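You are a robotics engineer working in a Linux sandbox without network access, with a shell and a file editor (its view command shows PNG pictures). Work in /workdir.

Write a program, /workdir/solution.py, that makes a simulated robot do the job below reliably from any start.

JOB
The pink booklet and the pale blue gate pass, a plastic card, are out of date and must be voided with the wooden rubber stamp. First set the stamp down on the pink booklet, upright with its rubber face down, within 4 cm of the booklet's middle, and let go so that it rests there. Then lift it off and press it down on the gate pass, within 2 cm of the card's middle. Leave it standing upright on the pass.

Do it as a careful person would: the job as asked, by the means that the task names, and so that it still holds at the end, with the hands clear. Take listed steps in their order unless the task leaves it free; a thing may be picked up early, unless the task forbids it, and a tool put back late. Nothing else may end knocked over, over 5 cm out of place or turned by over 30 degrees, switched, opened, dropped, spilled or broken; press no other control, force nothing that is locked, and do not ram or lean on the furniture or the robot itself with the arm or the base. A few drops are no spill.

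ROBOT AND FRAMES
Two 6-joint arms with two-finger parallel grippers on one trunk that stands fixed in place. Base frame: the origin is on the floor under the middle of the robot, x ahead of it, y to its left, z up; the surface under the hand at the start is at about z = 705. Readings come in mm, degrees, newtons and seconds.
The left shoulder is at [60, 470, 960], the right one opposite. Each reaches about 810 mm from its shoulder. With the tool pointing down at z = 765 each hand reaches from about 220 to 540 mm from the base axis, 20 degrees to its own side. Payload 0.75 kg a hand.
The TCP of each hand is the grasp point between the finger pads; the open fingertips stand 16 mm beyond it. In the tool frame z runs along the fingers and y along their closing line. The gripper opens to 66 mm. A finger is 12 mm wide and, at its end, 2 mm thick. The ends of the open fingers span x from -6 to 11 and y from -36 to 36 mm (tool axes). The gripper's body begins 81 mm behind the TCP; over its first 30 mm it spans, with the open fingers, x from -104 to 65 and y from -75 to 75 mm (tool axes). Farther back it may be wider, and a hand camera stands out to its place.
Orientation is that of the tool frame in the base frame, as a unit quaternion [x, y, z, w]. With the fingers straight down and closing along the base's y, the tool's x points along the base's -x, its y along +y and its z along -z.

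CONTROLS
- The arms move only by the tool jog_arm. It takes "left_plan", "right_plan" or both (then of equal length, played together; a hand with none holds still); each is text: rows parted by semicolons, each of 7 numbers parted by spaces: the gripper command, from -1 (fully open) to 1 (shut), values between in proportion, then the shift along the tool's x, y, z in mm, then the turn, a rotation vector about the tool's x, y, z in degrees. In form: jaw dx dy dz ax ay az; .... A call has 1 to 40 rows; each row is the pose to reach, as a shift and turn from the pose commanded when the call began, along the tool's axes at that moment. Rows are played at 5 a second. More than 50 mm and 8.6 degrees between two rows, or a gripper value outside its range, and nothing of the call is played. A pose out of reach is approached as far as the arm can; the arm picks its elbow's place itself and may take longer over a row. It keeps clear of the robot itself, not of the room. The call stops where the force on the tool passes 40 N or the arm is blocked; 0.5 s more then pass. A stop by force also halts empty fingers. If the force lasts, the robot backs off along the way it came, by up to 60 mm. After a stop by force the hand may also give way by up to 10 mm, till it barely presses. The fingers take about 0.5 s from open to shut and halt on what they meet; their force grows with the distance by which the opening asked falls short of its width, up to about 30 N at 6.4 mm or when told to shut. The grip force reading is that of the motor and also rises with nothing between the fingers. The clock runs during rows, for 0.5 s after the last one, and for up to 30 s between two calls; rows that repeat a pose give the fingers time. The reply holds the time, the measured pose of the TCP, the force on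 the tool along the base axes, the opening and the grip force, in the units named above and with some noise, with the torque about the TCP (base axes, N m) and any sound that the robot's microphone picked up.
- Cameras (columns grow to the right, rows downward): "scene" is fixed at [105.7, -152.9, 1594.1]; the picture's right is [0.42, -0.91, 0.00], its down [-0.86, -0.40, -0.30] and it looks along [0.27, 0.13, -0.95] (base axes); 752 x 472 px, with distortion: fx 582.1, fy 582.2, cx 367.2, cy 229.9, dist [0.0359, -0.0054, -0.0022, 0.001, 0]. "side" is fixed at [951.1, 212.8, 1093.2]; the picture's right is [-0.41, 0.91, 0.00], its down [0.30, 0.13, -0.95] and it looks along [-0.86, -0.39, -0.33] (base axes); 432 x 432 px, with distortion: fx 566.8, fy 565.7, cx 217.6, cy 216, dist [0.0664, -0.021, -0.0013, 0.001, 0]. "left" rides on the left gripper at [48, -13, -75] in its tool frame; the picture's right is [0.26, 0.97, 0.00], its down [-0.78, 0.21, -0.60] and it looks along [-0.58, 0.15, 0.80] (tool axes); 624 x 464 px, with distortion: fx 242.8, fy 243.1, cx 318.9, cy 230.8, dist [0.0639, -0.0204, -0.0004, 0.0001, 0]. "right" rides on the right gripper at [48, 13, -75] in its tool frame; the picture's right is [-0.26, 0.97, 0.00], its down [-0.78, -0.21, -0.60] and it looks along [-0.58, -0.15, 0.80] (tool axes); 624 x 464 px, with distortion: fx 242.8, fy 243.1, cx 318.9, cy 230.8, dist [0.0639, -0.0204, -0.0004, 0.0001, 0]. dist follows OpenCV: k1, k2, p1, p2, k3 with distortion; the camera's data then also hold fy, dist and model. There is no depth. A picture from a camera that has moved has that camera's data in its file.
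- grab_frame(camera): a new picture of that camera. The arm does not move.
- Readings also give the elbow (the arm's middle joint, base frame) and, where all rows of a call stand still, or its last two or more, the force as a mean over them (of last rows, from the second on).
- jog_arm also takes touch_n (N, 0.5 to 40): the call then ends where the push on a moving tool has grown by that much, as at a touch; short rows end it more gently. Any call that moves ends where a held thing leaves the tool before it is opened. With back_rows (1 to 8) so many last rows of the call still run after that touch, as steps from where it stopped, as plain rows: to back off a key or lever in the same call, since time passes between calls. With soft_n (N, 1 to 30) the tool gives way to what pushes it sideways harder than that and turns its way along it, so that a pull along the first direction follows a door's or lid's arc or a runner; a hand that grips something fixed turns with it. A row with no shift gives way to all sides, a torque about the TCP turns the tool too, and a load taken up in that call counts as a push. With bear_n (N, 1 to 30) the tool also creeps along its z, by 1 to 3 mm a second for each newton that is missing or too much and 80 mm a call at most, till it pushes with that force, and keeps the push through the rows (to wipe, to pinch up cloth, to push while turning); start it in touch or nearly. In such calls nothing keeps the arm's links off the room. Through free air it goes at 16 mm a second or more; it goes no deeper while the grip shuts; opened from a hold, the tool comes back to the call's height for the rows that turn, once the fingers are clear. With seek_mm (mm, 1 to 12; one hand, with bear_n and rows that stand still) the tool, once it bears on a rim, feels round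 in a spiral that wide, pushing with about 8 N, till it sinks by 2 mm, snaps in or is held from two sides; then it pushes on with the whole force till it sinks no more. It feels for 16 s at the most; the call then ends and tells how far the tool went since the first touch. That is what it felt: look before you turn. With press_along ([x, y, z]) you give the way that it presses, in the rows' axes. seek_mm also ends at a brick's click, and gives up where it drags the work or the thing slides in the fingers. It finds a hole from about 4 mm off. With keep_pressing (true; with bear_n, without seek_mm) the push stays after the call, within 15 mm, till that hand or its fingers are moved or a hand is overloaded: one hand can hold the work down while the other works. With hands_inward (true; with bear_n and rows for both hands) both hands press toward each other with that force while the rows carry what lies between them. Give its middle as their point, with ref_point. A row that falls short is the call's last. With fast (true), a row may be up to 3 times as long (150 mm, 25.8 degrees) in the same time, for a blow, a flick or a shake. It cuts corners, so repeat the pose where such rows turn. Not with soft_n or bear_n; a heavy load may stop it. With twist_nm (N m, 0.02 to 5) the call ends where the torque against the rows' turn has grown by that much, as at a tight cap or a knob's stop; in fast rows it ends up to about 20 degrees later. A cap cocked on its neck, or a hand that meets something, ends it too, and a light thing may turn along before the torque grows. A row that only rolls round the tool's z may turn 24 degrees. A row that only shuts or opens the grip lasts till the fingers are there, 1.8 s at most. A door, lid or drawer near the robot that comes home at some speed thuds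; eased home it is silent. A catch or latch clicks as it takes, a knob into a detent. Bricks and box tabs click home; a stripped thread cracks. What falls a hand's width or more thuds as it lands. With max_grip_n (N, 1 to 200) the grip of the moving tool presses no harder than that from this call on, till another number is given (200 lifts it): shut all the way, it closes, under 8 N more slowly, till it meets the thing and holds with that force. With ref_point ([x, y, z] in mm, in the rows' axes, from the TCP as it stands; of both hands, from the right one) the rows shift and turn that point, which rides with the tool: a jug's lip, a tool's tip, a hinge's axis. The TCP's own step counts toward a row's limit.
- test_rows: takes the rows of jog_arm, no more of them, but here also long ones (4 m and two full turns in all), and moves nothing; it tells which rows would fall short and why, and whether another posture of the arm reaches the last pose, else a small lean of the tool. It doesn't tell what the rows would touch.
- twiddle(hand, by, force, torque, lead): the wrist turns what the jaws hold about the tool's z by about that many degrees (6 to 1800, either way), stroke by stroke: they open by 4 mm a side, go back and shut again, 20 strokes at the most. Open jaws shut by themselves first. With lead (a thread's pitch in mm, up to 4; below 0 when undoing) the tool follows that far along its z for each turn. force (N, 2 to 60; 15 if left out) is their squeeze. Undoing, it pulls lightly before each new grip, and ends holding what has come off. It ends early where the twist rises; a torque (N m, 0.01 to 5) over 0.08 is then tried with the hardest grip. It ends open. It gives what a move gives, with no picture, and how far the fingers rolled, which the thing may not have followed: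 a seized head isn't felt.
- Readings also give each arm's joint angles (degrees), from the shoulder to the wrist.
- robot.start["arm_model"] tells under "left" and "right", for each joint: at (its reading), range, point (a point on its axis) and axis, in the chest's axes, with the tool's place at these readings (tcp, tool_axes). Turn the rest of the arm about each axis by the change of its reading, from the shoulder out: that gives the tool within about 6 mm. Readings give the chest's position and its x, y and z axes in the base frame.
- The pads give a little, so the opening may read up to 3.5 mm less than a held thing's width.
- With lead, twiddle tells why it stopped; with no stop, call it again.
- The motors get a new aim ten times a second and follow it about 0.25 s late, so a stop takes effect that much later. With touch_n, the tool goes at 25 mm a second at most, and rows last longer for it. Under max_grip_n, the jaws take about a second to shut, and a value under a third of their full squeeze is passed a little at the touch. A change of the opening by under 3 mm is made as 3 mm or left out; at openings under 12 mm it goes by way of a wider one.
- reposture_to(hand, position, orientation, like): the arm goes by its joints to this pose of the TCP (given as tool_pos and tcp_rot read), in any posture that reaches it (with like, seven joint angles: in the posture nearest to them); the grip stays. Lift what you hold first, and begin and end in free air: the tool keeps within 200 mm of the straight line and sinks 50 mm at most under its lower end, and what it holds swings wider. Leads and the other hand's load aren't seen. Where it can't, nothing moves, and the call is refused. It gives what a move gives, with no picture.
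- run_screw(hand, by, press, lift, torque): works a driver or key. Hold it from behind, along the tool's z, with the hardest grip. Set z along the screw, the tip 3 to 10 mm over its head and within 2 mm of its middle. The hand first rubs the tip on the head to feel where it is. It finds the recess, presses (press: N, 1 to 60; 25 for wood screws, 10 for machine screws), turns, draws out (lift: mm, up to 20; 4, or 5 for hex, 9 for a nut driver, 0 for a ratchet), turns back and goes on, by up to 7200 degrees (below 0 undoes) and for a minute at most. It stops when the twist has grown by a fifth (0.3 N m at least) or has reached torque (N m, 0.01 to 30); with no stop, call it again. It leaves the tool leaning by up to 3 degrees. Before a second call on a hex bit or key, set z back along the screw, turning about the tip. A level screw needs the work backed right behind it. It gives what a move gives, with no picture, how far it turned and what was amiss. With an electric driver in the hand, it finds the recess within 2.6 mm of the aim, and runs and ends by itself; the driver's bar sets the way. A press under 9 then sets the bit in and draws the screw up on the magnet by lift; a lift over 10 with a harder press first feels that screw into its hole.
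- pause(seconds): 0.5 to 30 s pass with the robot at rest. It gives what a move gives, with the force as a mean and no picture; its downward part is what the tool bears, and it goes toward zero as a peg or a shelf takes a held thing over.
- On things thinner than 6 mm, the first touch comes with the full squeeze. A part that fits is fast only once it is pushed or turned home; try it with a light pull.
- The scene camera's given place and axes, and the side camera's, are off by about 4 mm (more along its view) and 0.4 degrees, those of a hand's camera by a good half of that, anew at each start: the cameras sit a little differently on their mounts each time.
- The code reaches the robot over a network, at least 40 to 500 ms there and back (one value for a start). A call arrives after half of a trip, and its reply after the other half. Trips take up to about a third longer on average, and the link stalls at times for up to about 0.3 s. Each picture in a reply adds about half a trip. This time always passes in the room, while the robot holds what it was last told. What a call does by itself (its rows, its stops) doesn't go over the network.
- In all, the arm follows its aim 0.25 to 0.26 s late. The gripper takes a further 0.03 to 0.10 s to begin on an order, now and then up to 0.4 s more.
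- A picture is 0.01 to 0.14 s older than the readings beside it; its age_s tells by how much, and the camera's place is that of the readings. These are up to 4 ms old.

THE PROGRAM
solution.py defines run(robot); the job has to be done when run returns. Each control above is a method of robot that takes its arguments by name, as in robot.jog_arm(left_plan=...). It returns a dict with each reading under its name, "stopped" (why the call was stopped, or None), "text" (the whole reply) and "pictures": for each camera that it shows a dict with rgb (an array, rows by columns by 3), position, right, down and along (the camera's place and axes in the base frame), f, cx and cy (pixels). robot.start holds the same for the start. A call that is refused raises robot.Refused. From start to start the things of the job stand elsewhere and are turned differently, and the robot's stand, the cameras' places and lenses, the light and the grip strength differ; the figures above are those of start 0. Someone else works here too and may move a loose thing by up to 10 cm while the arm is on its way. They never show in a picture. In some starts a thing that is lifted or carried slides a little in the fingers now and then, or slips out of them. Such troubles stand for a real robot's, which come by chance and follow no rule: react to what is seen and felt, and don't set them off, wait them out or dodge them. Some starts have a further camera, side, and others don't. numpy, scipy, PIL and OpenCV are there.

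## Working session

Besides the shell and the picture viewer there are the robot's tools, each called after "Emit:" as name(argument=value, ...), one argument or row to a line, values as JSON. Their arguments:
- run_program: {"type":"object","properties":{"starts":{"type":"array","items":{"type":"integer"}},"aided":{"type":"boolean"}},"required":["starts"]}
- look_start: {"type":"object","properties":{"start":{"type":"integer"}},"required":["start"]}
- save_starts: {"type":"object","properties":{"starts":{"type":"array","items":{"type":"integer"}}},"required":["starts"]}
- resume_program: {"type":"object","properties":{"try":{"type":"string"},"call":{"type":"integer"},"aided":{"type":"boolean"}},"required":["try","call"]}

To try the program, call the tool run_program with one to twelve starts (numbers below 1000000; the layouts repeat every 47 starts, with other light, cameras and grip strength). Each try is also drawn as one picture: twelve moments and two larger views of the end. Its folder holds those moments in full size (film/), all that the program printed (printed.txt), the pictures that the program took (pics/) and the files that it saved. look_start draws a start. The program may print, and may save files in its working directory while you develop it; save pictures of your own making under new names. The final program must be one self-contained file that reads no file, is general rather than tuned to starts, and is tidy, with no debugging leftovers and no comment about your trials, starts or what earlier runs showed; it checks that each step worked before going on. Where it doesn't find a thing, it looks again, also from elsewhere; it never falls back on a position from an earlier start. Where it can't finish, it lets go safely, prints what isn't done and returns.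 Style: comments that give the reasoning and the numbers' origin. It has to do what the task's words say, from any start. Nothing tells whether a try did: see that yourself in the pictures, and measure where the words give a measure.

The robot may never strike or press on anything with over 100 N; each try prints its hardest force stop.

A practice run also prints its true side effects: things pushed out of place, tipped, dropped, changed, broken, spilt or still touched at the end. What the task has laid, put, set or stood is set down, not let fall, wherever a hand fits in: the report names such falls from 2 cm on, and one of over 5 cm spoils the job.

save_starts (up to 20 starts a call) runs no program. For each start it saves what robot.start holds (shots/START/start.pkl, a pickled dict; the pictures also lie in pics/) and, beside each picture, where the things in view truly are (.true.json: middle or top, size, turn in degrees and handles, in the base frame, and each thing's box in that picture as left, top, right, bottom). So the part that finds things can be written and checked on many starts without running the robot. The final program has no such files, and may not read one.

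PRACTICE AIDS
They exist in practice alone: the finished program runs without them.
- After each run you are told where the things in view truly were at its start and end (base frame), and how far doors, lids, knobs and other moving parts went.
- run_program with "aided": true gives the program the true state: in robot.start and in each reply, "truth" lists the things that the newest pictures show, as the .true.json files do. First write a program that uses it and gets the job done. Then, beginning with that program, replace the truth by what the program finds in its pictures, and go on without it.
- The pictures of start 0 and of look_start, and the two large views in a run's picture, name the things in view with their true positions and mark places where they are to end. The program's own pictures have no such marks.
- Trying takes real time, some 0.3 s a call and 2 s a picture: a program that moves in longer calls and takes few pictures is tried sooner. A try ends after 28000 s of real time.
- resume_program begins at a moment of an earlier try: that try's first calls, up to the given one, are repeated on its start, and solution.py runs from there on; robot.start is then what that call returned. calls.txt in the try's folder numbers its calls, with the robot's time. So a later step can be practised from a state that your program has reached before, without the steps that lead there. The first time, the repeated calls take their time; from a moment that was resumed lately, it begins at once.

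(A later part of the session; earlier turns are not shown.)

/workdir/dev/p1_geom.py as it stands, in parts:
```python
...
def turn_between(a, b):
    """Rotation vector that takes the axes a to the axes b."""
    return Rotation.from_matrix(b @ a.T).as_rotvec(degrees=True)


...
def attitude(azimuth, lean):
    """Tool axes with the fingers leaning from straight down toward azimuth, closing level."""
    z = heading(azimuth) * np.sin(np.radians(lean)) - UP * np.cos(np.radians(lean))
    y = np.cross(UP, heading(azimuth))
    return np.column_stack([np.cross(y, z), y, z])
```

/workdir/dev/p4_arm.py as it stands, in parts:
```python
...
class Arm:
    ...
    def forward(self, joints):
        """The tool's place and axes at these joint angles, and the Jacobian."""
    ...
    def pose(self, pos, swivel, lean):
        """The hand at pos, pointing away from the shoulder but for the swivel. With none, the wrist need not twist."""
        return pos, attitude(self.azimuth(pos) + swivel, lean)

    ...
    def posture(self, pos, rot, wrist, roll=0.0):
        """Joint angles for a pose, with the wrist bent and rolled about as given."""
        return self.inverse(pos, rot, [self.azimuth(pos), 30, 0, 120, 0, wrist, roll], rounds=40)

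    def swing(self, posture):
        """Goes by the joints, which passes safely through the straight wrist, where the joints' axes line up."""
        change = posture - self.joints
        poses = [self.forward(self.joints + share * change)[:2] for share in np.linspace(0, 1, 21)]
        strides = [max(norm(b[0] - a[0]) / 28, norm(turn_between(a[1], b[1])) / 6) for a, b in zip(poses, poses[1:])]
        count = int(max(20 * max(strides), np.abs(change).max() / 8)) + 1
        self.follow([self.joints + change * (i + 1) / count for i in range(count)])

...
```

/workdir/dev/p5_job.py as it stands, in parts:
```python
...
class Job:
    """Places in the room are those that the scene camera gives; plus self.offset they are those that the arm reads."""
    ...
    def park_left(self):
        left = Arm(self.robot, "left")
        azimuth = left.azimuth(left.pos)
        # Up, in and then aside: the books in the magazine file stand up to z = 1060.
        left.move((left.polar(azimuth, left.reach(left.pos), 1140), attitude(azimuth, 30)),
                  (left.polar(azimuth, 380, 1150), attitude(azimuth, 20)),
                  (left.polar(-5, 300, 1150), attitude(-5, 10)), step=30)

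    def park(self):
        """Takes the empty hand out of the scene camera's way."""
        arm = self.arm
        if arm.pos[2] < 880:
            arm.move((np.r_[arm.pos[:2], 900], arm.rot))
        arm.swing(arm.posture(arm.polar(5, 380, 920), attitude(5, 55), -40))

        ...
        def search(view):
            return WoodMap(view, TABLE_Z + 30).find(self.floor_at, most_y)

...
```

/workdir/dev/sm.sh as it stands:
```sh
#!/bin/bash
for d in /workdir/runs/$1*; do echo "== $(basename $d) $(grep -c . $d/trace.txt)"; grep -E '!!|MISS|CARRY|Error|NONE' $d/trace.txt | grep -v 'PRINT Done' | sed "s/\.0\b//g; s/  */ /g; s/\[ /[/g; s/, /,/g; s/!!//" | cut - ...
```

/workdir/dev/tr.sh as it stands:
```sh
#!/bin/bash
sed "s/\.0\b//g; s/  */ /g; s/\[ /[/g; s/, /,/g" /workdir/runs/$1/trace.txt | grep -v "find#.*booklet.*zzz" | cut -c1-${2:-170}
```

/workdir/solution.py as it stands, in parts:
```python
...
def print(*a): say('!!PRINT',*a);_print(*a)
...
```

Emit:
run_program(
  starts=[74,100,101,102,103,106,107,108],
  aided=true,
)

```text
start 74: the program ran to its end; ended at 70 s after 33 calls; force stops 0; side effects: none; picture: runs/012_start74/film.png
truly, at the start (base frame, mm): rubber stamp middle [230.0, -14.0, 744.0], turned -90.0 degrees; pink booklet middle [388.0, 84.0, 756.0], turned -138.0 degrees; expired gate pass middle [382.0, -25.0, 706.0], turned -120.0 degrees; sketch book middle [418.0, 262.0, 883.0], turned -91.0 degrees; rural architecture book middle [424.0, 290.0, 860.0], turned -91.0 degrees; stove catalogue middle [428.0, 303.0, 858.0], turned -91.0 degrees; ironwork catalogue middle [431.0, 314.0, 855.0], turned -91.0 degrees; roof light catalogue middle [433.0, 326.0, 853.0], turned -91.0 degrees; stair catalogue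 middle [426.0, 338.0, 860.0], turned -91.0 degrees; casement catalogue middle [431.0, 346.0, 858.0], turned -91.0 degrees; magazine file middle [418.0, 303.0, 862.0], turned -91.0 degrees; bin bag roll middle [282.0, 198.0, 738.0], turned -93.0 degrees; bin bag roll tail middle [245.0, 302.0, 710.0], its own corners [[206.0, 367.0, 705.0], [199.0, 247.0, 710.0], [284.0, 242.0, 708.0], [290.0, 362.0, 705.0]], 96% lying open; filled bin bag middle [615.0, -165.0, 781.0]; drafting machine beam middle [588.0, 108.0, 740.0], slid to 0.0 (shut -420.0, open 20.0); drawing lamp upper arm middle [733.0, -9.0, 1080.0], turned to -0.0 degrees (shut -5.0, open 35.0)
truly, at the end (base frame, mm): rubber stamp middle [230.0, -14.0, 744.0], turned -90.0 degrees; pink booklet middle [388.0, 84.0, 756.0], turned -138.0 degrees; expired gate pass middle [382.0, -25.0, 706.0], turned -120.0 degrees; bin bag roll middle [282.0, 198.0, 738.0], turned -93.0 degrees; stair catalogue middle [426.0, 338.0, 860.0], turned -91.0 degrees; casement catalogue middle [431.0, 346.0, 858.0], turned -91.0 degrees; roof light catalogue middle [433.0, 326.0, 853.0], turned -91.0 degrees; sketch book middle [418.0, 262.0, 883.0], turned -91.0 degrees; ironwork catalogue middle [431.0, 314.0, 855.0], turned -91.0 degrees; stove catalogue middle [428.0, 303.0, 858.0], turned -91.0 degrees; rural architecture book middle [424.0, 290.0, 860.0], turned -91.0 degrees; magazine file middle [418.0, 303.0, 862.0], turned -91.0 degrees; filled bin bag middle [615.0, -165.0, 781.0]; bin bag roll tail middle [245.0, 302.0, 710.0], its own corners [[206.0, 367.0, 705.0], [199.0, 247.0, 710.0], [284.0, 242.0, 708.0], [290.0, 362.0, 705.0]], 96% lying open; drafting machine beam middle [588.0, 108.0, 740.0], slid to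 0.0 (shut -420.0, open 20.0); folded drafting arm protractor head middle [432.0, 615.0, 766.0], turned to -0.0 degrees (shut -45.0, open 45.0)
truly, parts that move: drafting machine beam slides from -420 (shut) to 20 (open) mm: 0 at the start, 0 to 0 on the way, 0 at the end; drawing lamp upper arm turns from -5 (shut) to 35 (open) degrees: -0 at the start, -0 to -0 on the way, -0 at the end; folded drafting arm protractor head turns from -45 (shut) to 45 (open) degrees: -0 at the start, -0 to -0 on the way, -0 at the end; calculator clear key slides from 0 (shut) to 3 (open) mm: -0 at the start, -0 to -0 on the way, -0 at the end; calculator one key slides from 0 (shut) to 3 (open) mm: -0 at the start, -0 to -0 on the way, -0 at the end; calculator four key slides from 0 (shut) to 3 (open) mm: -0 at the start, -0 to -0 on the way, -0 at the end; calculator zero key slides from 0 (shut) to 3 (open) mm: -0 at the start, -0 to -0 on the way, -0 at the end; calculator two key slides from 0 (shut) to 3 (open) mm: -0 at the start, -0 to -0 on the way, -0 at the end
Trying again: the right arm fell short.
Trying again: the right arm fell short.
Trying again: the right arm fell short.
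Trying again: the right arm fell short.
Trying again: the right arm fell short.
Trying again: the right arm fell short.
Not done: the stamp could not be set on the booklet.

start 100: the program ran to its end; ended at 85 s after 67 calls; force stops 0; side effects: none; picture: runs/012_start100/film.png
truly, at the start (base frame, mm): rubber stamp middle [491.0, -112.0, 744.0], turned -90.0 degrees; pink booklet middle [438.0, 84.0, 756.0], turned -138.0 degrees; expired gate pass middle [328.0, -60.0, 706.0], turned -179.0 degrees; sketch book middle [468.0, 262.0, 883.0], turned -91.0 degrees; garden catalogue middle [475.0, 276.0, 868.0], turned -91.0 degrees; rural architecture book middle [474.0, 290.0, 860.0], turned -91.0 degrees; stove catalogue middle [478.0, 303.0, 858.0], turned -91.0 degrees; ironwork catalogue middle [481.0, 314.0, 855.0], turned -91.0 degrees; roof light catalogue middle [483.0, 326.0, 853.0], turned -91.0 degrees; stair catalogue middle [476.0, 338.0, 860.0], turned -91.0 degrees; magazine file middle [468.0, 303.0, 862.0], turned -91.0 degrees; casement catalogue middle [481.0, 346.0, 858.0], turned -91.0 degrees; bin bag roll middle [332.0, 198.0, 738.0], turned -93.0 degrees; bin bag roll tail middle [295.0, 302.0, 710.0], its own corners [[256.0, 367.0, 705.0], [249.0, 247.0, 710.0], [334.0, 242.0, 708.0], [340.0, 362.0, 705.0]], 96% lying open; drafting machine beam middle [638.0, 108.0, 740.0], slid to 0.0 (shut -420.0, open 20.0); filled bin bag middle [665.0, -165.0, 781.0]
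truly, at the end (base frame, mm): rubber stamp middle [329.0, -62.0, 745.0], turned -60.0 degrees; pink booklet middle [439.0, 83.0, 756.0], turned -138.0 degrees; expired gate pass middle [328.0, -60.0, 706.0], turned -179.0 degrees; stair catalogue middle [476.0, 338.0, 860.0], turned -91.0 degrees; casement catalogue middle [481.0, 346.0, 858.0], turned -91.0 degrees; sketch book middle [468.0, 262.0, 883.0], turned -91.0 degrees; roof light catalogue middle [483.0, 326.0, 853.0], turned -91.0 degrees; ironwork catalogue middle [481.0, 314.0, 855.0], turned -91.0 degrees; stove catalogue middle [478.0, 303.0, 858.0], turned -91.0 degrees; rural architecture book middle [474.0, 290.0, 860.0], turned -91.0 degrees; bin bag roll middle [332.0, 198.0, 738.0], turned -93.0 degrees; garden catalogue middle [475.0, 276.0, 868.0], turned -91.0 degrees; filled bin bag middle [665.0, -165.0, 781.0]; magazine file middle [468.0, 303.0, 862.0], turned -91.0 degrees; drafting tape middle [580.0, -415.0, 714.0], turned -90.0 degrees; drafting machine beam middle [638.0, 108.0, 740.0], slid to 0.1 (shut -420.0, open 20.0)
truly, parts that move: drafting machine beam slides from -420 (shut) to 20 (open) mm: 0 at the start, 0 to 0.1 on the way, 0.1 at the end; folded drafting arm protractor head turns from -45 (shut) to 45 (open) degrees: -0 at the start, -0 to -0 on the way, -0 at the end; calculator equals key slides from 0 (shut) to 3 (open) mm: -0 at the start, -0 to -0 on the way, -0 at the end
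Done.

start 101: the program ran to its end; ended at 84 s after 70 calls; force stops 0; side effects: none; picture: runs/012_start101/film.png
truly, at the start (base frame, mm): rubber stamp middle [379.0, -79.0, 744.0], turned -90.0 degrees; pink booklet middle [438.0, 84.0, 756.0], turned -138.0 degrees; expired gate pass middle [461.0, -53.0, 706.0], turned 47.0 degrees; sketch book middle [468.0, 263.0, 883.0], turned -91.0 degrees; garden catalogue middle [475.0, 276.0, 868.0], turned -91.0 degrees; rural architecture book middle [474.0, 290.0, 860.0], turned -91.0 degrees; stove catalogue middle [478.0, 303.0, 858.0], turned -91.0 degrees; ironwork catalogue middle [481.0, 314.0, 855.0], turned -91.0 degrees; bin bag roll middle [332.0, 198.0, 738.0], turned -93.0 degrees; roof light catalogue middle [483.0, 326.0, 853.0], turned -91.0 degrees; stair catalogue middle [476.0, 338.0, 860.0], turned -91.0 degrees; magazine file middle [468.0, 303.0, 862.0], turned -91.0 degrees; casement catalogue middle [481.0, 346.0, 858.0], turned -91.0 degrees; bin bag roll tail middle [295.0, 302.0, 710.0], its own corners [[255.0, 367.0, 705.0], [249.0, 247.0, 710.0], [334.0, 242.0, 708.0], [340.0, 362.0, 705.0]], 96% lying open; filled bin bag middle [665.0, -165.0, 781.0]; drafting machine beam middle [638.0, 109.0, 740.0], slid to 0.0 (shut -420.0, open 20.0)
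truly, at the end (base frame, mm): rubber stamp middle [462.0, -50.0, 745.0], turned -94.0 degrees; pink booklet middle [442.0, 87.0, 756.0], turned -138.0 degrees; expired gate pass middle [461.0, -53.0, 706.0], turned 47.0 degrees; filled bin bag middle [665.0, -165.0, 781.0]; drafting machine beam middle [638.0, 109.0, 740.0], slid to -0.0 (shut -420.0, open 20.0); bin bag roll middle [332.0, 198.0, 738.0], turned -93.0 degrees; stair catalogue middle [476.0, 338.0, 860.0], turned -91.0 degrees; casement catalogue middle [481.0, 346.0, 858.0], turned -91.0 degrees; sketch book middle [468.0, 263.0, 883.0], turned -91.0 degrees; roof light catalogue middle [483.0, 326.0, 853.0], turned -91.0 degrees; ironwork catalogue middle [481.0, 314.0, 855.0], turned -91.0 degrees; stove catalogue middle [478.0, 303.0, 858.0], turned -91.0 degrees; rural architecture book middle [474.0, 290.0, 860.0], turned -91.0 degrees; garden catalogue middle [475.0, 276.0, 868.0], turned -91.0 degrees; magazine file middle [468.0, 303.0, 862.0], turned -91.0 degrees; folded drafting arm protractor head middle [482.0, 615.0, 766.0], turned to -0.0 degrees (shut -45.0, open 45.0)
truly, parts that move: drafting machine beam slides from -420 (shut) to 20 (open) mm: 0 at the start, -0.1 to 0 on the way, -0 at the end; folded drafting arm protractor head turns from -45 (shut) to 45 (open) degrees: -0 at the start, -0 to -0 on the way, -0 at the end
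Done.

start 102: the program ran to its end; ended at 94 s after 67 calls; force stops 0; side effects: none; picture: runs/012_start102/film.png
truly, at the start (base frame, mm): rubber stamp middle [390.0, -123.0, 744.0], turned -90.0 degrees; pink booklet middle [438.0, 134.0, 756.0], turned -138.0 degrees; expired gate pass middle [332.0, 10.0, 706.0], turned -116.0 degrees; sketch book middle [468.0, 313.0, 883.0], turned -91.0 degrees; garden catalogue middle [475.0, 326.0, 868.0], turned -91.0 degrees; rural architecture book middle [474.0, 340.0, 860.0], turned -91.0 degrees; stove catalogue middle [478.0, 353.0, 858.0], turned -91.0 degrees; ironwork catalogue middle [481.0, 364.0, 855.0], turned -91.0 degrees; roof light catalogue middle [483.0, 376.0, 853.0], turned -91.0 degrees; stair catalogue middle [476.0, 388.0, 860.0], turned -91.0 degrees; magazine file middle [468.0, 353.0, 862.0], turned -91.0 degrees; bin bag roll middle [332.0, 248.0, 738.0], turned -93.0 degrees; filled bin bag middle [665.0, -115.0, 781.0]; bin bag roll tail middle [295.0, 352.0, 710.0], its own corners [[255.0, 417.0, 705.0], [249.0, 297.0, 710.0], [334.0, 292.0, 708.0], [340.0, 412.0, 705.0]], 96% lying open; drafting machine beam middle [638.0, 159.0, 740.0], slid to 0.0 (shut -420.0, open 20.0); drafting tape middle [580.0, -365.0, 714.0], turned -90.0 degrees
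truly, at the end (base frame, mm): rubber stamp middle [335.0, 12.0, 745.0], turned -75.0 degrees; pink booklet middle [443.0, 137.0, 756.0], turned -138.0 degrees; expired gate pass middle [332.0, 10.0, 706.0], turned -116.0 degrees; stair catalogue middle [476.0, 388.0, 860.0], turned -91.0 degrees; sketch book middle [468.0, 313.0, 883.0], turned -91.0 degrees; bin bag roll middle [332.0, 248.0, 738.0], turned -93.0 degrees; garden catalogue middle [475.0, 326.0, 868.0], turned -91.0 degrees; stove catalogue middle [478.0, 353.0, 858.0], turned -91.0 degrees; rural architecture book middle [474.0, 340.0, 860.0], turned -91.0 degrees; ironwork catalogue middle [481.0, 364.0, 855.0], turned -91.0 degrees; roof light catalogue middle [483.0, 376.0, 853.0], turned -91.0 degrees; magazine file middle [468.0, 353.0, 862.0], turned -91.0 degrees; filled bin bag middle [665.0, -115.0, 781.0]; drafting machine beam middle [638.0, 159.0, 740.0], slid to -0.1 (shut -420.0, open 20.0); bin bag roll tail middle [295.0, 352.0, 710.0], its own corners [[255.0, 417.0, 705.0], [249.0, 297.0, 710.0], [334.0, 292.0, 708.0], [340.0, 412.0, 705.0]], 96% lying open; drafting tape middle [580.0, -365.0, 714.0], turned -90.0 degrees
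truly, parts that move: drafting machine beam slides from -420 (shut) to 20 (open) mm: 0 at the start, -0.1 to 0 on the way, -0.1 at the end; drawing lamp upper arm turns from -5 (shut) to 35 (open) degrees: -0 at the start, -0 to -0 on the way, -0 at the end; calculator clear key slides from 0 (shut) to 3 (open) mm: -0 at the start, -0 to -0 on the way, -0 at the end; calculator one key slides from 0 (shut) to 3 (open) mm: -0 at the start, -0 to -0 on the way, -0 at the end; calculator zero key slides from 0 (shut) to 3 (open) mm: -0 at the start, -0 to -0 on the way, -0 at the end; calculator four key slides from 0 (shut) to 3 (open) mm: -0 at the start, -0 to -0 on the way, -0 at the end; calculator two key slides from 0 (shut) to 3 (open) mm: -0 at the start, -0 to -0 on the way, -0 at the end; calculator equals key slides from 0 (shut) to 3 (open) mm: -0 at the start, -0 to -0 on the way, -0 at the end
Done.

start 103: the program ran to its end; ended at 120 s after 97 calls; force stops 0; side effects: none; picture: runs/012_start103/film.png
truly, at the start (base frame, mm): rubber stamp middle [461.0, -172.0, 744.0], turned -90.0 degrees; pink booklet middle [438.0, 34.0, 756.0], turned -138.0 degrees; expired gate pass middle [385.0, -258.0, 706.0], turned 132.0 degrees; sketch book middle [468.0, 212.0, 883.0], turned -91.0 degrees; bin bag roll middle [332.0, 148.0, 738.0], turned -93.0 degrees; drafting tape middle [580.0, -465.0, 714.0], turned -90.0 degrees; magazine file middle [468.0, 253.0, 862.0], turned -91.0 degrees; roof light catalogue middle [483.0, 276.0, 853.0], turned -91.0 degrees; stair catalogue middle [476.0, 288.0, 860.0], turned -91.0 degrees; filled bin bag middle [665.0, -215.0, 781.0]; casement catalogue middle [481.0, 296.0, 858.0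], turned -91.0 degrees; bin bag roll tail middle [295.0, 252.0, 710.0], its own corners [[255.0, 317.0, 705.0], [249.0, 197.0, 710.0], [334.0, 192.0, 708.0], [340.0, 312.0, 705.0]], 96% lying open; drafting machine beam middle [638.0, 58.0, 740.0], slid to 0.0 (shut -420.0, open 20.0); clutch pencil middle [590.0, -620.0, 710.0], turned 2.0 degrees; clutch pencil middle [590.0, -650.0, 710.0], turned -3.0 degrees; calculator clear key middle [540.0, -717.0, 722.0], slid to -0.0 (shut 0.0, open 3.0)
truly, at the end (base frame, mm): rubber stamp middle [385.0, -260.0, 745.0], turned -89.0 degrees; pink booklet middle [437.0, 34.0, 756.0], turned -138.0 degrees; expired gate pass middle [384.0, -257.0, 706.0], turned 132.0 degrees; drafting tape middle [580.0, -465.0, 714.0], turned -90.0 degrees; stair catalogue middle [476.0, 288.0, 860.0], turned -91.0 degrees; casement catalogue middle [481.0, 296.0, 858.0], turned -91.0 degrees; filled bin bag middle [665.0, -215.0, 781.0]; roof light catalogue middle [483.0, 276.0, 853.0], turned -91.0 degrees; sketch book middle [468.0, 212.0, 883.0], turned -91.0 degrees; magazine file middle [468.0, 253.0, 862.0], turned -91.0 degrees; folded drafting arm protractor head middle [482.0, 565.0, 766.0], turned to -0.0 degrees (shut -45.0, open 45.0)
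truly, parts that move: drafting machine beam slides from -420 (shut) to 20 (open) mm: 0 at the start, -0.1 to 0 on the way, -0.1 at the end; calculator clear key slides from 0 (shut) to 3 (open) mm: -0 at the start, -0 to -0 on the way, -0 at the end; folded drafting arm protractor head turns from -45 (shut) to 45 (open) degrees: -0 at the start, -0 to -0 on the way, -0 at the end; calculator zero key slides from 0 (shut) to 3 (open) mm: -0 at the start, -0 to -0 on the way, -0 at the end; calculator two key slides from 0 (shut) to 3 (open) mm: -0 at the start, -0 to -0 on the way, -0 at the end; calculator equals key slides from 0 (shut) to 3 (open) mm: -0 at the start, -0 to -0 on the way, -0 at the end; calculator three key slides from 0 (shut) to 3 (open) mm: -0 at the start, -0 to -0 on the way, -0 at the end; drawing lamp upper arm turns from -5 (shut) to 35 (open) degrees: -0 at the start, -0 to -0 on the way, -0 at the end
Done.

start 106: the program ran to its end; ended at 114 s after 70 calls; force stops 0; side effects: none; picture: runs/012_start106/film.png
truly, at the start (base frame, mm): rubber stamp middle [345.0, -105.0, 744.0], turned -90.0 degrees; pink booklet middle [488.0, 84.0, 756.0], turned -138.0 degrees; expired gate pass middle [490.0, -24.0, 706.0], turned 164.0 degrees; sketch book middle [518.0, 263.0, 883.0], turned -91.0 degrees; rural architecture book middle [524.0, 290.0, 860.0], turned -91.0 degrees; bin bag roll middle [382.0, 198.0, 738.0], turned -93.0 degrees; stove catalogue middle [528.0, 303.0, 858.0], turned -91.0 degrees; ironwork catalogue middle [531.0, 314.0, 855.0], turned -91.0 degrees; stair catalogue middle [526.0, 338.0, 860.0], turned -91.0 degrees; roof light catalogue middle [533.0, 326.0, 853.0], turned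 -91.0 degrees; magazine file middle [518.0, 303.0, 862.0], turned -91.0 degrees; casement catalogue middle [531.0, 346.0, 858.0], turned -91.0 degrees; bin bag roll tail middle [345.0, 302.0, 710.0], its own corners [[305.0, 367.0, 705.0], [299.0, 247.0, 710.0], [384.0, 242.0, 708.0], [390.0, 362.0, 705.0]], 96% lying open; drafting machine beam middle [688.0, 109.0, 740.0], slid to 0.0 (shut -420.0, open 20.0)
truly, at the end (base frame, mm): rubber stamp middle [493.0, -23.0, 745.0], turned -100.0 degrees; pink booklet middle [489.0, 86.0, 756.0], turned -139.0 degrees; expired gate pass middle [490.0, -24.0, 706.0], turned 164.0 degrees; filled bin bag middle [715.0, -165.0, 781.0]; bin bag roll middle [382.0, 198.0, 738.0], turned -93.0 degrees; drafting machine beam middle [688.0, 109.0, 740.0], slid to -0.1 (shut -420.0, open 20.0); stair catalogue middle [526.0, 338.0, 860.0], turned -91.0 degrees; sketch book middle [518.0, 263.0, 883.0], turned -91.0 degrees; casement catalogue middle [531.0, 346.0, 858.0], turned -91.0 degrees; roof light catalogue middle [533.0, 326.0, 853.0], turned -91.0 degrees; ironwork catalogue middle [531.0, 314.0, 855.0], turned -91.0 degrees; stove catalogue middle [528.0, 303.0, 858.0], turned -91.0 degrees; rural architecture book middle [524.0, 290.0, 860.0], turned -91.0 degrees; magazine file middle [518.0, 303.0, 862.0], turned -91.0 degrees; bin bag roll tail middle [345.0, 302.0, 710.0], its own corners [[305.0, 367.0, 705.0], [299.0, 247.0, 710.0], [384.0, 242.0, 708.0], [390.0, 362.0, 705.0]], 96% lying open
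truly, parts that move: drafting machine beam slides from -420 (shut) to 20 (open) mm: 0 at the start, -0.1 to 0 on the way, -0.1 at the end; drawing lamp upper arm turns from -5 (shut) to 35 (open) degrees: -0 at the start, -0 to -0 on the way, -0 at the end
Done.

start 107: the program ran to its end; ended at 95 s after 73 calls; force stops 0; side effects: none; picture: runs/012_start107/film.png
truly, at the start (base frame, mm): rubber stamp middle [452.0, -182.0, 744.0], turned -90.0 degrees; pink booklet middle [438.0, 84.0, 756.0], turned -138.0 degrees; expired gate pass middle [347.0, -152.0, 706.0], turned 113.0 degrees; sketch book middle [468.0, 263.0, 883.0], turned -91.0 degrees; garden catalogue middle [475.0, 276.0, 868.0], turned -91.0 degrees; rural architecture book middle [474.0, 290.0, 860.0], turned -91.0 degrees; bin bag roll middle [332.0, 198.0, 738.0], turned -93.0 degrees; stove catalogue middle [478.0, 303.0, 858.0], turned -91.0 degrees; ironwork catalogue middle [481.0, 314.0, 855.0], turned -91.0 degrees; filled bin bag middle [665.0, -165.0, 781.0]; roof light catalogue middle [483.0, 326.0, 853.0], turned -91.0 degrees; stair catalogue middle [476.0, 338.0, 860.0], turned -91.0 degrees; magazine file middle [468.0, 303.0, 862.0], turned -91.0 degrees; casement catalogue middle [481.0, 346.0, 858.0], turned -91.0 degrees; drafting tape middle [580.0, -415.0, 714.0], turned -90.0 degrees; eraser middle [560.0, -485.0, 711.0], turned -20.0 degrees
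truly, at the end (base frame, mm): rubber stamp middle [343.0, -158.0, 745.0], turned -65.0 degrees; pink booklet middle [440.0, 85.0, 756.0], turned -138.0 degrees; expired gate pass middle [347.0, -152.0, 706.0], turned 113.0 degrees; stair catalogue middle [476.0, 338.0, 860.0], turned -91.0 degrees; casement catalogue middle [481.0, 346.0, 858.0], turned -91.0 degrees; sketch book middle [468.0, 263.0, 883.0], turned -91.0 degrees; roof light catalogue middle [483.0, 326.0, 853.0], turned -91.0 degrees; ironwork catalogue middle [481.0, 314.0, 855.0], turned -91.0 degrees; stove catalogue middle [478.0, 303.0, 858.0], turned -91.0 degrees; rural architecture book middle [474.0, 290.0, 860.0], turned -91.0 degrees; garden catalogue middle [475.0, 276.0, 868.0], turned -91.0 degrees; drafting tape middle [580.0, -415.0, 714.0], turned -90.0 degrees; filled bin bag middle [665.0, -165.0, 781.0]; magazine file middle [468.0, 303.0, 862.0], turned -91.0 degrees; eraser middle [560.0, -485.0, 711.0], turned -20.0 degrees; bin bag roll middle [332.0, 198.0, 738.0], turned -93.0 degrees
truly, parts that move: folded drafting arm protractor head turns from -45 (shut) to 45 (open) degrees: -0 at the start, -0 to -0 on the way, -0 at the end; calculator clear key slides from 0 (shut) to 3 (open) mm: -0 at the start, -0 to -0 on the way, -0 at the end; calculator one key slides from 0 (shut) to 3 (open) mm: -0 at the start, -0 to -0 on the way, -0 at the end; calculator zero key slides from 0 (shut) to 3 (open) mm: -0 at the start, -0 to -0 on the way, -0 at the end; drafting machine beam slides from -420 (shut) to 20 (open) mm: 0 at the start, -0.1 to 0 on the way, -0.1 at the end
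Done.

start 108: the program ran to its end; ended at 131 s after 97 calls; force stops 0; side effects: none; picture: runs/012_start108/film.png
truly, at the start (base frame, mm): rubber stamp middle [326.0, -170.0, 744.0], turned -90.0 degrees; pink booklet middle [388.0, 84.0, 756.0], turned -138.0 degrees; expired gate pass middle [279.0, -63.0, 706.0], turned -136.0 degrees; sketch book middle [418.0, 262.0, 883.0], turned -91.0 degrees; rural architecture book middle [424.0, 290.0, 860.0], turned -91.0 degrees; stove catalogue middle [428.0, 303.0, 858.0], turned -91.0 degrees; bin bag roll middle [282.0, 198.0, 738.0], turned -93.0 degrees; ironwork catalogue middle [431.0, 314.0, 855.0], turned -91.0 degrees; magazine file middle [418.0, 303.0, 862.0], turned -91.0 degrees; roof light catalogue middle [433.0, 326.0, 853.0], turned -91.0 degrees; stair catalogue middle [426.0, 338.0, 860.0], turned -91.0 degrees; casement catalogue middle [431.0, 346.0, 858.0], turned -91.0 degrees; drafting machine beam middle [588.0, 108.0, 740.0], slid to 0.0 (shut -420.0, open 20.0); filled bin bag middle [615.0, -165.0, 781.0]; drafting tape middle [530.0, -415.0, 714.0], turned -90.0 degrees; bin bag roll tail middle [245.0, 302.0, 710.0], its own corners [[206.0, 367.0, 705.0], [199.0, 247.0, 710.0], [284.0, 242.0, 708.0], [290.0, 362.0, 705.0]], 96% lying open
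truly, at the end (base frame, mm): rubber stamp middle [279.0, -65.0, 745.0], turned -71.0 degrees; pink booklet middle [389.0, 84.0, 756.0], turned -138.0 degrees; expired gate pass middle [279.0, -63.0, 706.0], turned -136.0 degrees; stair catalogue middle [426.0, 338.0, 860.0], turned -91.0 degrees; casement catalogue middle [431.0, 346.0, 858.0], turned -91.0 degrees; roof light catalogue middle [433.0, 326.0, 853.0], turned -91.0 degrees; sketch book middle [418.0, 262.0, 883.0], turned -91.0 degrees; ironwork catalogue middle [431.0, 314.0, 855.0], turned -91.0 degrees; stove catalogue middle [428.0, 303.0, 858.0], turned -91.0 degrees; rural architecture book middle [424.0, 290.0, 860.0], turned -91.0 degrees; bin bag roll middle [282.0, 198.0, 738.0], turned -93.0 degrees; filled bin bag middle [615.0, -165.0, 781.0]; magazine file middle [418.0, 303.0, 862.0], turned -91.0 degrees; drafting tape middle [530.0, -415.0, 714.0], turned -90.0 degrees; drafting machine beam middle [588.0, 108.0, 740.0], slid to 0.0 (shut -420.0, open 20.0); eraser middle [510.0, -485.0, 711.0], turned -20.0 degrees
truly, parts that move: drafting machine beam slides from -420 (shut) to 20 (open) mm: 0 at the start, 0 to 0 on the way, 0 at the end; calculator clear key slides from 0 (shut) to 3 (open) mm: -0 at the start, -0 to -0 on the way, -0 at the end; calculator one key slides from 0 (shut) to 3 (open) mm: -0 at the start, -0 to -0 on the way, -0 at the end; calculator four key slides from 0 (shut) to 3 (open) mm: -0 at the start, -0 to -0 on the way, -0 at the end; calculator zero key slides from 0 (shut) to 3 (open) mm: -0 at the start, -0 to -0 on the way, -0 at the end; calculator two key slides from 0 (shut) to 3 (open) mm: -0 at the start, -0 to -0 on the way, -0 at the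 end; calculator seven key slides from 0 (shut) to 3 (open) mm: -0 at the start, -0 to -0 on the way, -0 at the end
Trying again: the right arm fell short.
Trying again: the right arm fell short.
Trying again: the right arm fell short.
Trying again: the right arm fell short.
Trying again: the right arm fell short.
Trying again: the right arm fell short.
Not done: the stamp could not be set on the gate pass.
```

```bash
cd /workdir; dev/sm.sh 012 20; dev/tr.sh 012_start74 | head -40
```

```text
== 012_start100 85
CARRY offset [9 10 -6];MISS booklet 21.98 true [-13 21 1] tilt 0;CARRY offset [9 11 -6];MISS gate pass 2.01 true [1 -2 0] tilt 0;
== 012_start101 88
CARRY offset [-11 15 -1];MISS booklet 15.69 true [-12 12 1] tilt 0;CARRY offset [-9 15 -1];MISS gate pass 3.62 true [1 3 0] tilt 0;
== 012_start102 85
CARRY offset [-3 -2 -3];MISS booklet 19.01 true [-9 12 1] tilt 0;CARRY offset [-3 -4 -3];MISS gate pass 3.47 true [3 2 0] tilt 0;
== 012_start103 123
CARRY offset [-20 10 10]; see#15 NONE; see#19 NONE;MISS booklet 24.49 true [0 -10 1] tilt 0;CARRY offset [-7 -26 9]; HOLD [3 3 -6] piv [-1 6 2] gap 27.70; jog t90 [308 -285 812] F [4 1 -15] g 54.60 0 j [0 -80 0]  right hand out of reach,approached as far as the arm can: row 9 (row 9: the arm would meet ;MISS gate pass 14.14 true [-9 -11 0] tilt 0;CARRY offset [-19 12 11];MISS gate pass 2.62 true [1 -3 0] tilt 0;
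== 012_start106 88
CARRY offset [13 -9 0];MISS booklet 17.53 true [-7 17 1] tilt 0;CARRY offset [5 -1 1];MISS gate pass 3.47 true [3 1 0] tilt 0;
== 012_start107 92
CARRY offset [15 -7 1]; see#15 NONE;MISS booklet 8.05 true [1 -8 1] tilt 0;CARRY offset [15 -3 0];MISS gate pass 6.80 true [-4 -6 0] tilt 0;
== 012_start108 127
CARRY offset [-21 15 -5];MISS booklet 18.77 true [-9 18 1] tilt 0;CARRY offset [-15 11 -7]; jog t80 [256 -96 774] F [5 6 -12] g 54.20 0 j [-43 -53 7]  right hand out of reach,approached as far as the arm can: row 6 (row 6: the arm would meet;PRINT Trying again: the right arm fell short.; jog t94 [258 -128 803] F [-4 -5 9] g 54.20 0 j [-46 -53 8]  right hand out of reach,approached as far as the arm can: row 4 (row 4: the arm would mee; jog t96 [258 -127 803] F [-4 -5 9] g 54.20 0 j [-46 -53 8]  right hand out of reach,approached as far as the arm can: row 1 (row 1: the arm would mee;PRINT Trying again: the right arm fell short.; jog t98 [258 -127 803] F [-2 0 5] g 54.20 0 j [-46 -53 8]  right hand out of reach,approached as far as the arm can: row 1 (row 1: the arm would meet;PRINT Trying again: the right arm fell short.; jog t111 [258 -130 804] F [-5 -5 9] g 54.20 0 j [-45 -52 9]  right hand out of reach,approached as far as the arm can: row 4 (row 4: the arm would me; jog t112 [257 -129 803] F [-5 -3 9] g 54.20 0 j [-46 -52 9]  right hand out of reach,approached as far as the arm can: row 1 (row 1: the arm would me;PRINT Trying again: the right arm fell short.; jog t114 [258 -129 804] F [-4 -2 8] g 54.20 0 j [-46 -52 9]  right hand out of reach,approached as far as the arm can: row 1 (row 1: the arm would me;PRINT Trying again: the right arm fell short.; jog t128 [258 -130 804] F [-5 -5 9] g 54.20 0 j [-46 -52 10]  right hand out of reach,approached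 as far as the arm can: row 4 (row 4: the arm would m; jog t129 [258 -129 804] F [-4 -5 8] g 54.20 0 j [-46 -52 10]  right hand out of reach,approached as far as the arm can: row 1 (row 1: the arm would m;PRINT Trying again: the right arm fell short.;PRINT Not done: the stamp could not be set on the gate pass.;
== 012_start74 51
 jog t10 [458 -382 924] F [13 4 -4] g 66.00 0 j [9 1 0]  right hand out of reach,approached as far as the arm can: row 15 (row 15: the arm can't take ;PRINT Trying again: the right arm fell short.; jog t25 [244 -73 782] F [-6 -7 8] g 54.10 0 j [-58 -51 15]  right hand out of reach,approached as far as the arm can: row 4 (row 4: the arm would mee;PRINT Trying again: the right arm fell short.; jog t28 [245 -72 782] F [1 0 2] g 54.10 0 j [-58 -51 15]  right hand out of reach,approached as far as the arm can: row 1 (row 1: the arm would meet ;PRINT Trying again: the right arm fell short.; jog t47 [244 -79 786] F [-5 -8 8] g 54.10 0 j [-59 -50 16]  right hand out of reach,approached as far as the arm can: row 3 (row 3: the arm would mee;PRINT Trying again: the right arm fell short.; jog t66 [244 -77 786] F [-5 -7 9] g 54.10 0 j [-58 -51 16]  right hand out of reach,approached as far as the arm can: row 3 (row 3: the arm would mee;PRINT Trying again: the right arm fell short.; jog t68 [242 -77 785] F [4 6 -9] g 54.10 0 j [-59 -50 16]  right hand out of reach,approached as far as the arm can: row 1 (row 1: the arm would meet;PRINT Trying again: the right arm fell short.;PRINT Not done: the stamp could not be set on the booklet.;
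 jog t6 [358 445 1150] F [-12 1 -14] g 66.00 0 j [1 96 -1] 
SURVEY offset [0 0 0]
 jog t10 [458 -382 924] F [13 4 -4] g 66.00 0 j [9 1 0] !! right hand out of reach,approached as far as the arm can: row 15 (row 15: the arm can't take that pose from thi
!!PRINT Trying again: the right arm fell short.
 jog t12 [458 -383 924] F [11 3 -2] g 54.10 0 j [9 1 -1] 
SURVEY offset [0 0 0]
 jog t14 [438 -435 920] F [13 3 -5] g 54.10 0 j [-3 -14 3] 
 find#0 b 0.73 v1 err [14 -3 1]
 find#0 g 0.66 v1 err [13 -3 0]
 findS#0 0.82 tilt 0 [243 -18 744] err [13 -4 0]
PICK_UP offset [0 0 0]
 jog t20 [257 -88 868] F [-7 -7 5] g 54.10 0 j [-72 -44 34] 
 jog t22 [254 -85 800] F [-6 -7 7] g 54.10 0 j [-61 -50 18] 
 see#1 0.83 d [-2 -2 0] err [12 -6 0]
 close#2 0.55 tilt 2 d [-23 0 -9] err [-12 -6 -9] inhand [3 30 81] T [230,-14,744] 0
 jog t25 [244 -73 782] F [-6 -7 8] g 54.10 0 j [-58 -51 15] !! right hand out of reach,approached as far as the arm can: row 4 (row 4: the arm would meet the robot's body
!!PRINT Trying again: the right arm fell short.
 jog t27 [245 -73 782] F [-4 -6 7] g 54.10 0 j [-58 -51 15] 
SURVEY offset [0 0 0]
 jog t28 [245 -72 782] F [1 0 2] g 54.10 0 j [-58 -51 15] !! right hand out of reach,approached as far as the arm can: row 1 (row 1: the arm would meet the robot's body; 
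!!PRINT Trying again: the right arm fell short.
 jog t29 [244 -72 782] F [1 2 1] g 54.10 0 j [-59 -51 15] 
SURVEY offset [0 0 0]
 jog t32 [246 -71 893] F [-1 -2 -9] g 54.10 0 j [-76 -43 41] 
 jog t36 [436 -437 916] F [12 1 -8] g 54.10 0 j [-3 -16 4] 
 findS#3 0.82 tilt 0 [243 -18 744] err [13 -4 0]
PICK_UP offset [0 0 0]
 jog t42 [259 -89 869] F [-8 -7 5] g 54.10 0 j [-71 -44 33] 
 jog t44 [253 -87 799] F [-5 -7 8] g 54.10 0 j [-61 -49 18] 
 see#4 0.83 d [-2 0 0] err [12 -4 0]
 close#5 0.54 tilt 2 d [-23 -2 -9] err [-12 -6 -9] inhand [1 28 82] T [230,-14,744] 0
 jog t47 [244 -79 786] F [-5 -8 8] g 54.10 0 j [-59 -50 16] !! right hand out of reach,approached as far as the arm can: row 3 (row 3: the arm would meet the robot's body
!!PRINT Trying again: the right arm fell short.
 jog t48 [244 -78 786] F [-4 -6 8] g 54.10 0 j [-59 -50 16] 
SURVEY offset [0 0 0]
 jog t50 [243 -79 900] F [-1 -3 -9] g 54.10 0 j [-78 -42 43] 
 jog t55 [435 -436 919] F [12 3 -8] g 54.10 0 j [-1 -15 1] 
 findS#6 0.82 tilt 0 [243 -18 744] err [13 -4 0]
PICK_UP offset [0 0 0]
 jog t61 [256 -89 870] F [-8 -7 4] g 54.10 0 j [-71 -44 34] 
```

```bash
cd /workdir; dev/tr.sh 012_start108 | tail -75 | head -50; grep -n "short\|allow" runs/012_start74/calls.txt | head
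```

```text
 close#19 0.65 tilt 5 d [6 -1 1] err [-13 11 -7] inhand [-2 -7 1] T [380,103,796] 0
 jog t55 [366 115 810] F [-9 -16 6] g 54.40 0 j [0 -12 0] 
 jog t57 [368 114 810] F [-6 -11 6] g 27.40 33 j [-1 -12 1] 
 close#20 0.61 tilt 5 d [1 -1 0] err [-13 11 -7] inhand [-1 -1 -1] T [381,103,796] 0
CARRY offset [-15 11 -7]
 jog t58 [368 113 832] F [8 17 -11] g 27.40 33 j [0 -10 0] 
 close#21 0.62 tilt 4 d [0 0 0] err [-12 11 -7] inhand [-1 -1 -1] T [380,101,819] 0
 jog t62 [298 -45 838] F [7 11 -11] g 27.40 33 j [-32 -36 16] 
 close#22 0.58 tilt 4 d [-1 0 -1] err [-14 8 -8] inhand [0 0 -2] T [312,-54,825] 2
 jog t64 [298 -44 787] F [-5 -6 8] g 27.40 33 j [-27 -44 9] 
 close#23 0.57 tilt 4 d [0 1 0] err [-16 9 -8] inhand [0 0 -1] T [315,-54,773] 3
 jog t66 [254 -141 783] F [6 5 -15] g 27.40 33 j [-57 -56 7] 
 close#24 0.55 tilt 5 d [0 0 0] err [-16 6 -6] inhand [0 -1 -1] T [271,-147,768] 3
 see#25 0.86 d [3 2 0] err [2 -5 1]
 find#25 g 0.89 v1 err [3 -4 0]
 jog t69 [261 -54 783] F [-6 -8 7] g 27.40 33 j [-46 -47 14] 
 close#26 0.52 tilt 4 d [0 0 0] err [-16 5 -9] inhand [-1 -1 0] T [278,-59,771] 3
 see#27 0.84 d [0 2 0] err [2 -5 -2]
 find#27 g 0.50 v0.3 err [-99 -82 0]
SET_DOWN offset [-17 9 -7]
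 jog t71 [259 -62 767] F [2 5 6] g 27.20 33 j [-44 -49 12] 
 close#28 0.53 tilt 5 d [0 0 0] err [-16 6 -7] inhand [-1 -1 0] T [276,-67,754] 2
 jog t72 [261 -58 759] F [-6 -5 10] g 27.40 33 j [-43 -50 10] 
 jogB t76 [263 -53 759] F [-5 -6 16] g 27.20 33 j [-43 -52 10] 
 jog t77 [261 -58 759] F [6 7 -12] g 27.20 33 j [-43 -50 11] 
 close#29 0.50 tilt 6 d [0 0 0] err [-16 6 -8] inhand [-1 -1 -1] T [279,-65,746] 2
 jog t78 [260 -59 758] F [4 4 -12] g 54.20 0 j [-43 -50 11] 
 jog t80 [256 -96 774] F [5 6 -12] g 54.20 0 j [-43 -53 7] !! right hand out of reach,approached as far as the arm can: row 6 (row 6: the arm would meet the robot's body;
!!PRINT Trying again: the right arm fell short.
 jog t81 [255 -97 774] F [5 7 -12] g 54.20 0 j [-43 -53 7] 
SURVEY offset [-17 9 -6]
 jog t84 [259 -97 901] F [-1 -1 -10] g 54.20 0 j [-62 -38 34] 
 jog t88 [438 -433 920] F [13 2 -8] g 54.20 0 j [-1 -15 1] 
 findS#30 0.83 tilt 0 [280 -69 744] err [2 -4 -1]
PICK_UP offset [-17 9 -6]
 jog t93 [261 -130 863] F [-8 -6 6] g 54.20 0 j [-55 -43 22] 
 jog t94 [258 -128 803] F [-4 -5 9] g 54.20 0 j [-46 -53 8] !! right hand out of reach,approached as far as the arm can: row 4 (row 4: the arm would meet the robot's body
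 see#31 0.84 d [-2 -2 0] err [0 -6 -1]
 close#32 0.57 tilt 4 d [-5 1 -4] err [-23 5 -11] inhand [8 8 82] T [279,-65,745] 0
 jog t96 [258 -127 803] F [-4 -5 9] g 54.20 0 j [-46 -53 8] !! right hand out of reach,approached as far as the arm can: row 1 (row 1: the arm would meet the robot's body
!!PRINT Trying again: the right arm fell short.
 jog t97 [258 -127 803] F [-3 -4 9] g 54.20 0 j [-46 -53 8] 
SURVEY offset [-17 9 -6]
 jog t98 [258 -127 803] F [-2 0 5] g 54.20 0 j [-46 -53 8] !! right hand out of reach,approached as far as the arm can: row 1 (row 1: the arm would meet the robot's body;
!!PRINT Trying again: the right arm fell short.
 jog t99 [258 -127 803] F [-1 -1 4] g 54.20 0 j [-46 -53 8] 
SURVEY offset [-17 9 -6]
 jog t100 [259 -126 893] F [-1 0 -10] g 54.20 0 j [-62 -40 32] 
 jog t104 [437 -437 916] F [12 0 -8] g 54.20 0 j [-3 -15 3] 
 findS#33 0.83 tilt 0 [280 -69 744] err [2 -4 -1]
```

```bash
cd /workdir; grep -h "out of reach" runs/012_start74/trace.txt runs/012_start108/trace.txt runs/012_start103/trace.txt| sed 's/.*right hand out of reach//' | sed 's/row [0-9]*/row N/g' | sort | uniq -c | cut -c1-600; ls runs/012_start74 runs/012_start74/film; cat dev/kin.py | head -40
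```

```text
      1 , approached as far as the arm can: row N (row N: the arm can't take that pose from this posture; short by 10.0 mm and 2.0 degrees)
      1 , approached as far as the arm can: row N (row N: the arm would meet the robot's body; short by 10.0 mm and 0.0 degrees)
      2 , approached as far as the arm can: row N (row N: the arm would meet the robot's body; short by 11.0 mm and 0.0 degrees)
      1 , approached as far as the arm can: row N (row N: the arm would meet the robot's body; short by 11.0 mm and 1.0 degrees)
      1 , approached as far as the arm can: row N (row N: the arm would meet the robot's body; short by 3.0 mm and 0.0 degrees)
      1 , approached as far as the arm can: row N (row N: the arm would meet the robot's body; short by 4.0 mm and 0.0 degrees)
      1 , approached as far as the arm can: row N (row N: the arm would meet the robot's body; short by 5.0 mm and 0.0 degrees)
      2 , approached as far as the arm can: row N (row N: the arm would meet the robot's body; short by 7.0 mm and 0.0 degrees)
      3 , approached as far as the arm can: row N (row N: the arm would meet the robot's body; short by 8.0 mm and 0.0 degrees)
      3 , approached as far as the arm can: row N (row N: the arm would meet the robot's body; short by 8.0 mm and 1.0 degrees)
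runs/012_start74:
calls.txt
film
film.png
log.pkl
pics
printed.txt
solution.py
trace.txt

runs/012_start74/film:
00_0s.png
01_6s.png
02_14s.png
03_20s.png
04_28s.png
05_36s.png
06_42s.png
07_44s.png
08_56s.png
09_61s.png
10_68s.png
11_70s.png
import numpy as np
from scipy.spatial.transform import Rotation as Rot
class Chain:
    def __init__(s,m):
        s.m=m;s.at=np.array(m['at']);s.pt=np.array(m['point'])+[0,0,960];s.ax=np.array(m['axis'])
        s.tcp=np.array(m['tcp'])+[0,0,960];s.R=np.array(m['tool_axes']).T
    def fk(s,q):
        p,R=s.tcp,s.R
        for j in (6,5,4,3,1,0):
            Q=Rot.from_rotvec(s.ax[j]*(q[j]-s.at[j]),degrees=True).as_matrix()
            p=s.pt[j]+Q@(p-s.pt[j]);R=Q@R
        return p,R
    def ik(s,p,R,q):
        q=np.array(q,float)
        def e(q):
            a,B=s.fk(q);return np.r_[p-a,3*Rot.from_matrix(R@B.T).as_rotvec(degrees=True)]
        for _ in range(20):
            e0=e(q);J=np.array([(e0-e(q+0.01*np.eye(7)[j]))/0.01 for j in range(7)]).T
            q+=np.linalg.solve(J.T@J+0.05*np.eye(7),J.T@e0)
        return q
```

View /workdir/runs/012_start74/film.png

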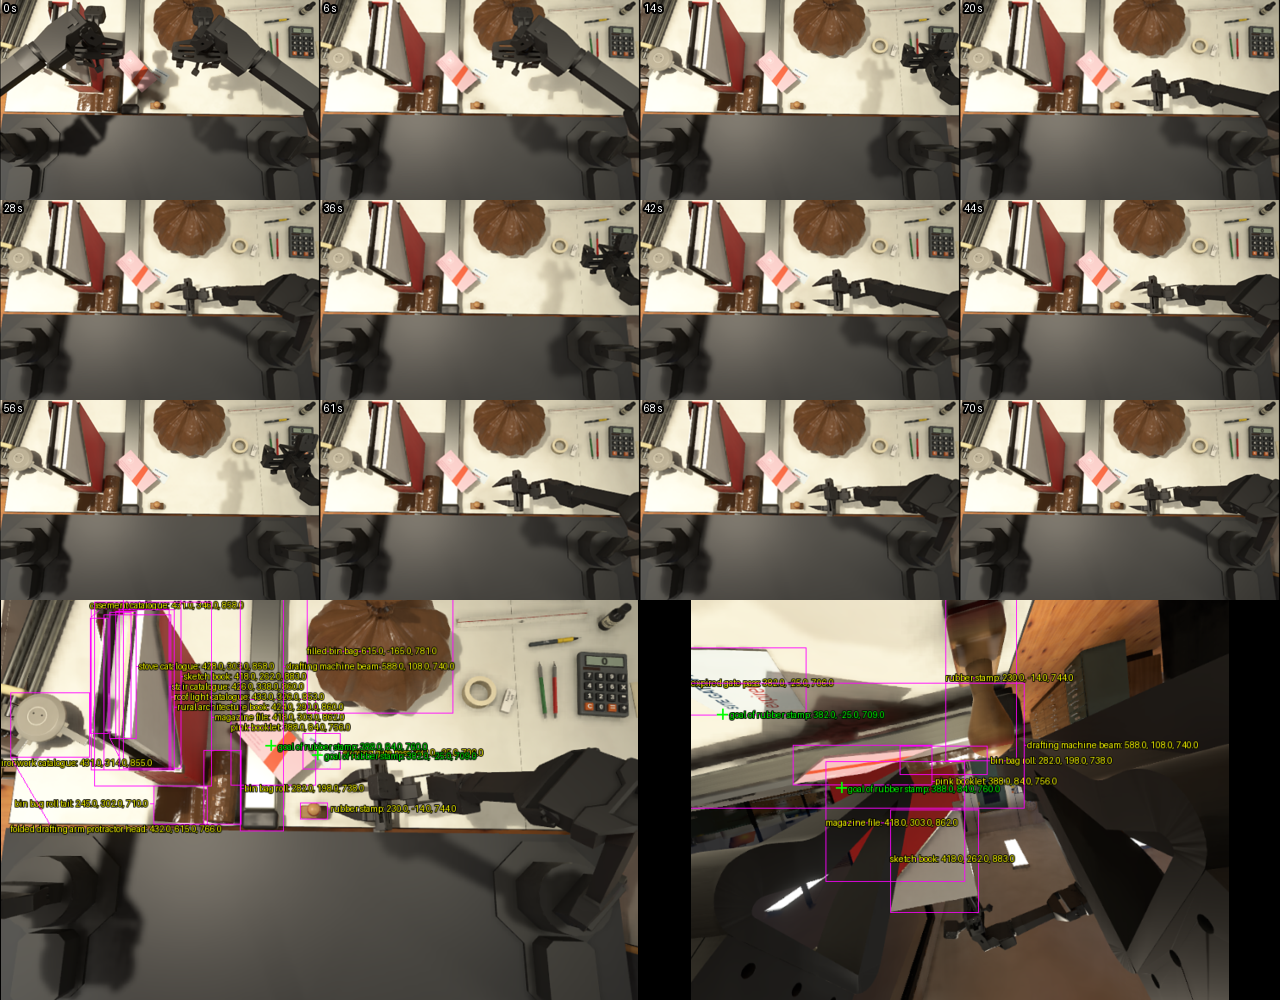

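```bash
cd /workdir; cat > dev/probe2.py <<'EOF'

import re
def run(robot):
    job=Job(robot);job.park_left();arm=job.arm
    for _ in range(2):
        try: job.park();break
        except Setback as e: print(e)
    for y in (-14,-250):
        p=np.array([330.,y,900])
        arm.swing(arm.posture(*arm.pose(p,20,60),-40))
        pos,rot=arm.forward(arm.joints+arm.lead)[:2]
        for z in (766,800,860):
            out=[]
            for h in range(50,161,15):
                R=attitude(h,60)
                rows=[np.r_[(np.array([x,y,zz])-pos)@rot,turn_between(rot,R)@rot] for x,zz in [(340,900),(340,z)]+[(x,z) for x in range(320,139,-5)]]
                t=robot.test_rows(right_plan='; '.join(' '.join('%.2f'%v for v in (-0.64,*r)) for r in rows))['text']
                if z==766 and h in(50,): print(t[:300])
                m=re.search(r'row (\d+)',t)
                k=int(m.group(1)) if m else 40
                why=re.search(r'row \d+: ([^;]*)',t)
                out.append('%d:%d%s'%(h,320-5*(k-4),'' if why and 'body' in why.group(1) else '('+(why.group(1)[:25] if why else '')+')'))
            print(y,z,' '.join(out))
EOF
cat dev/p1_geom.py dev/p2_view.py dev/p3_stamp.py dev/p4_arm.py dev/p5_job.py dev/probe2.py > solution.py
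```

```text
(no output)
```

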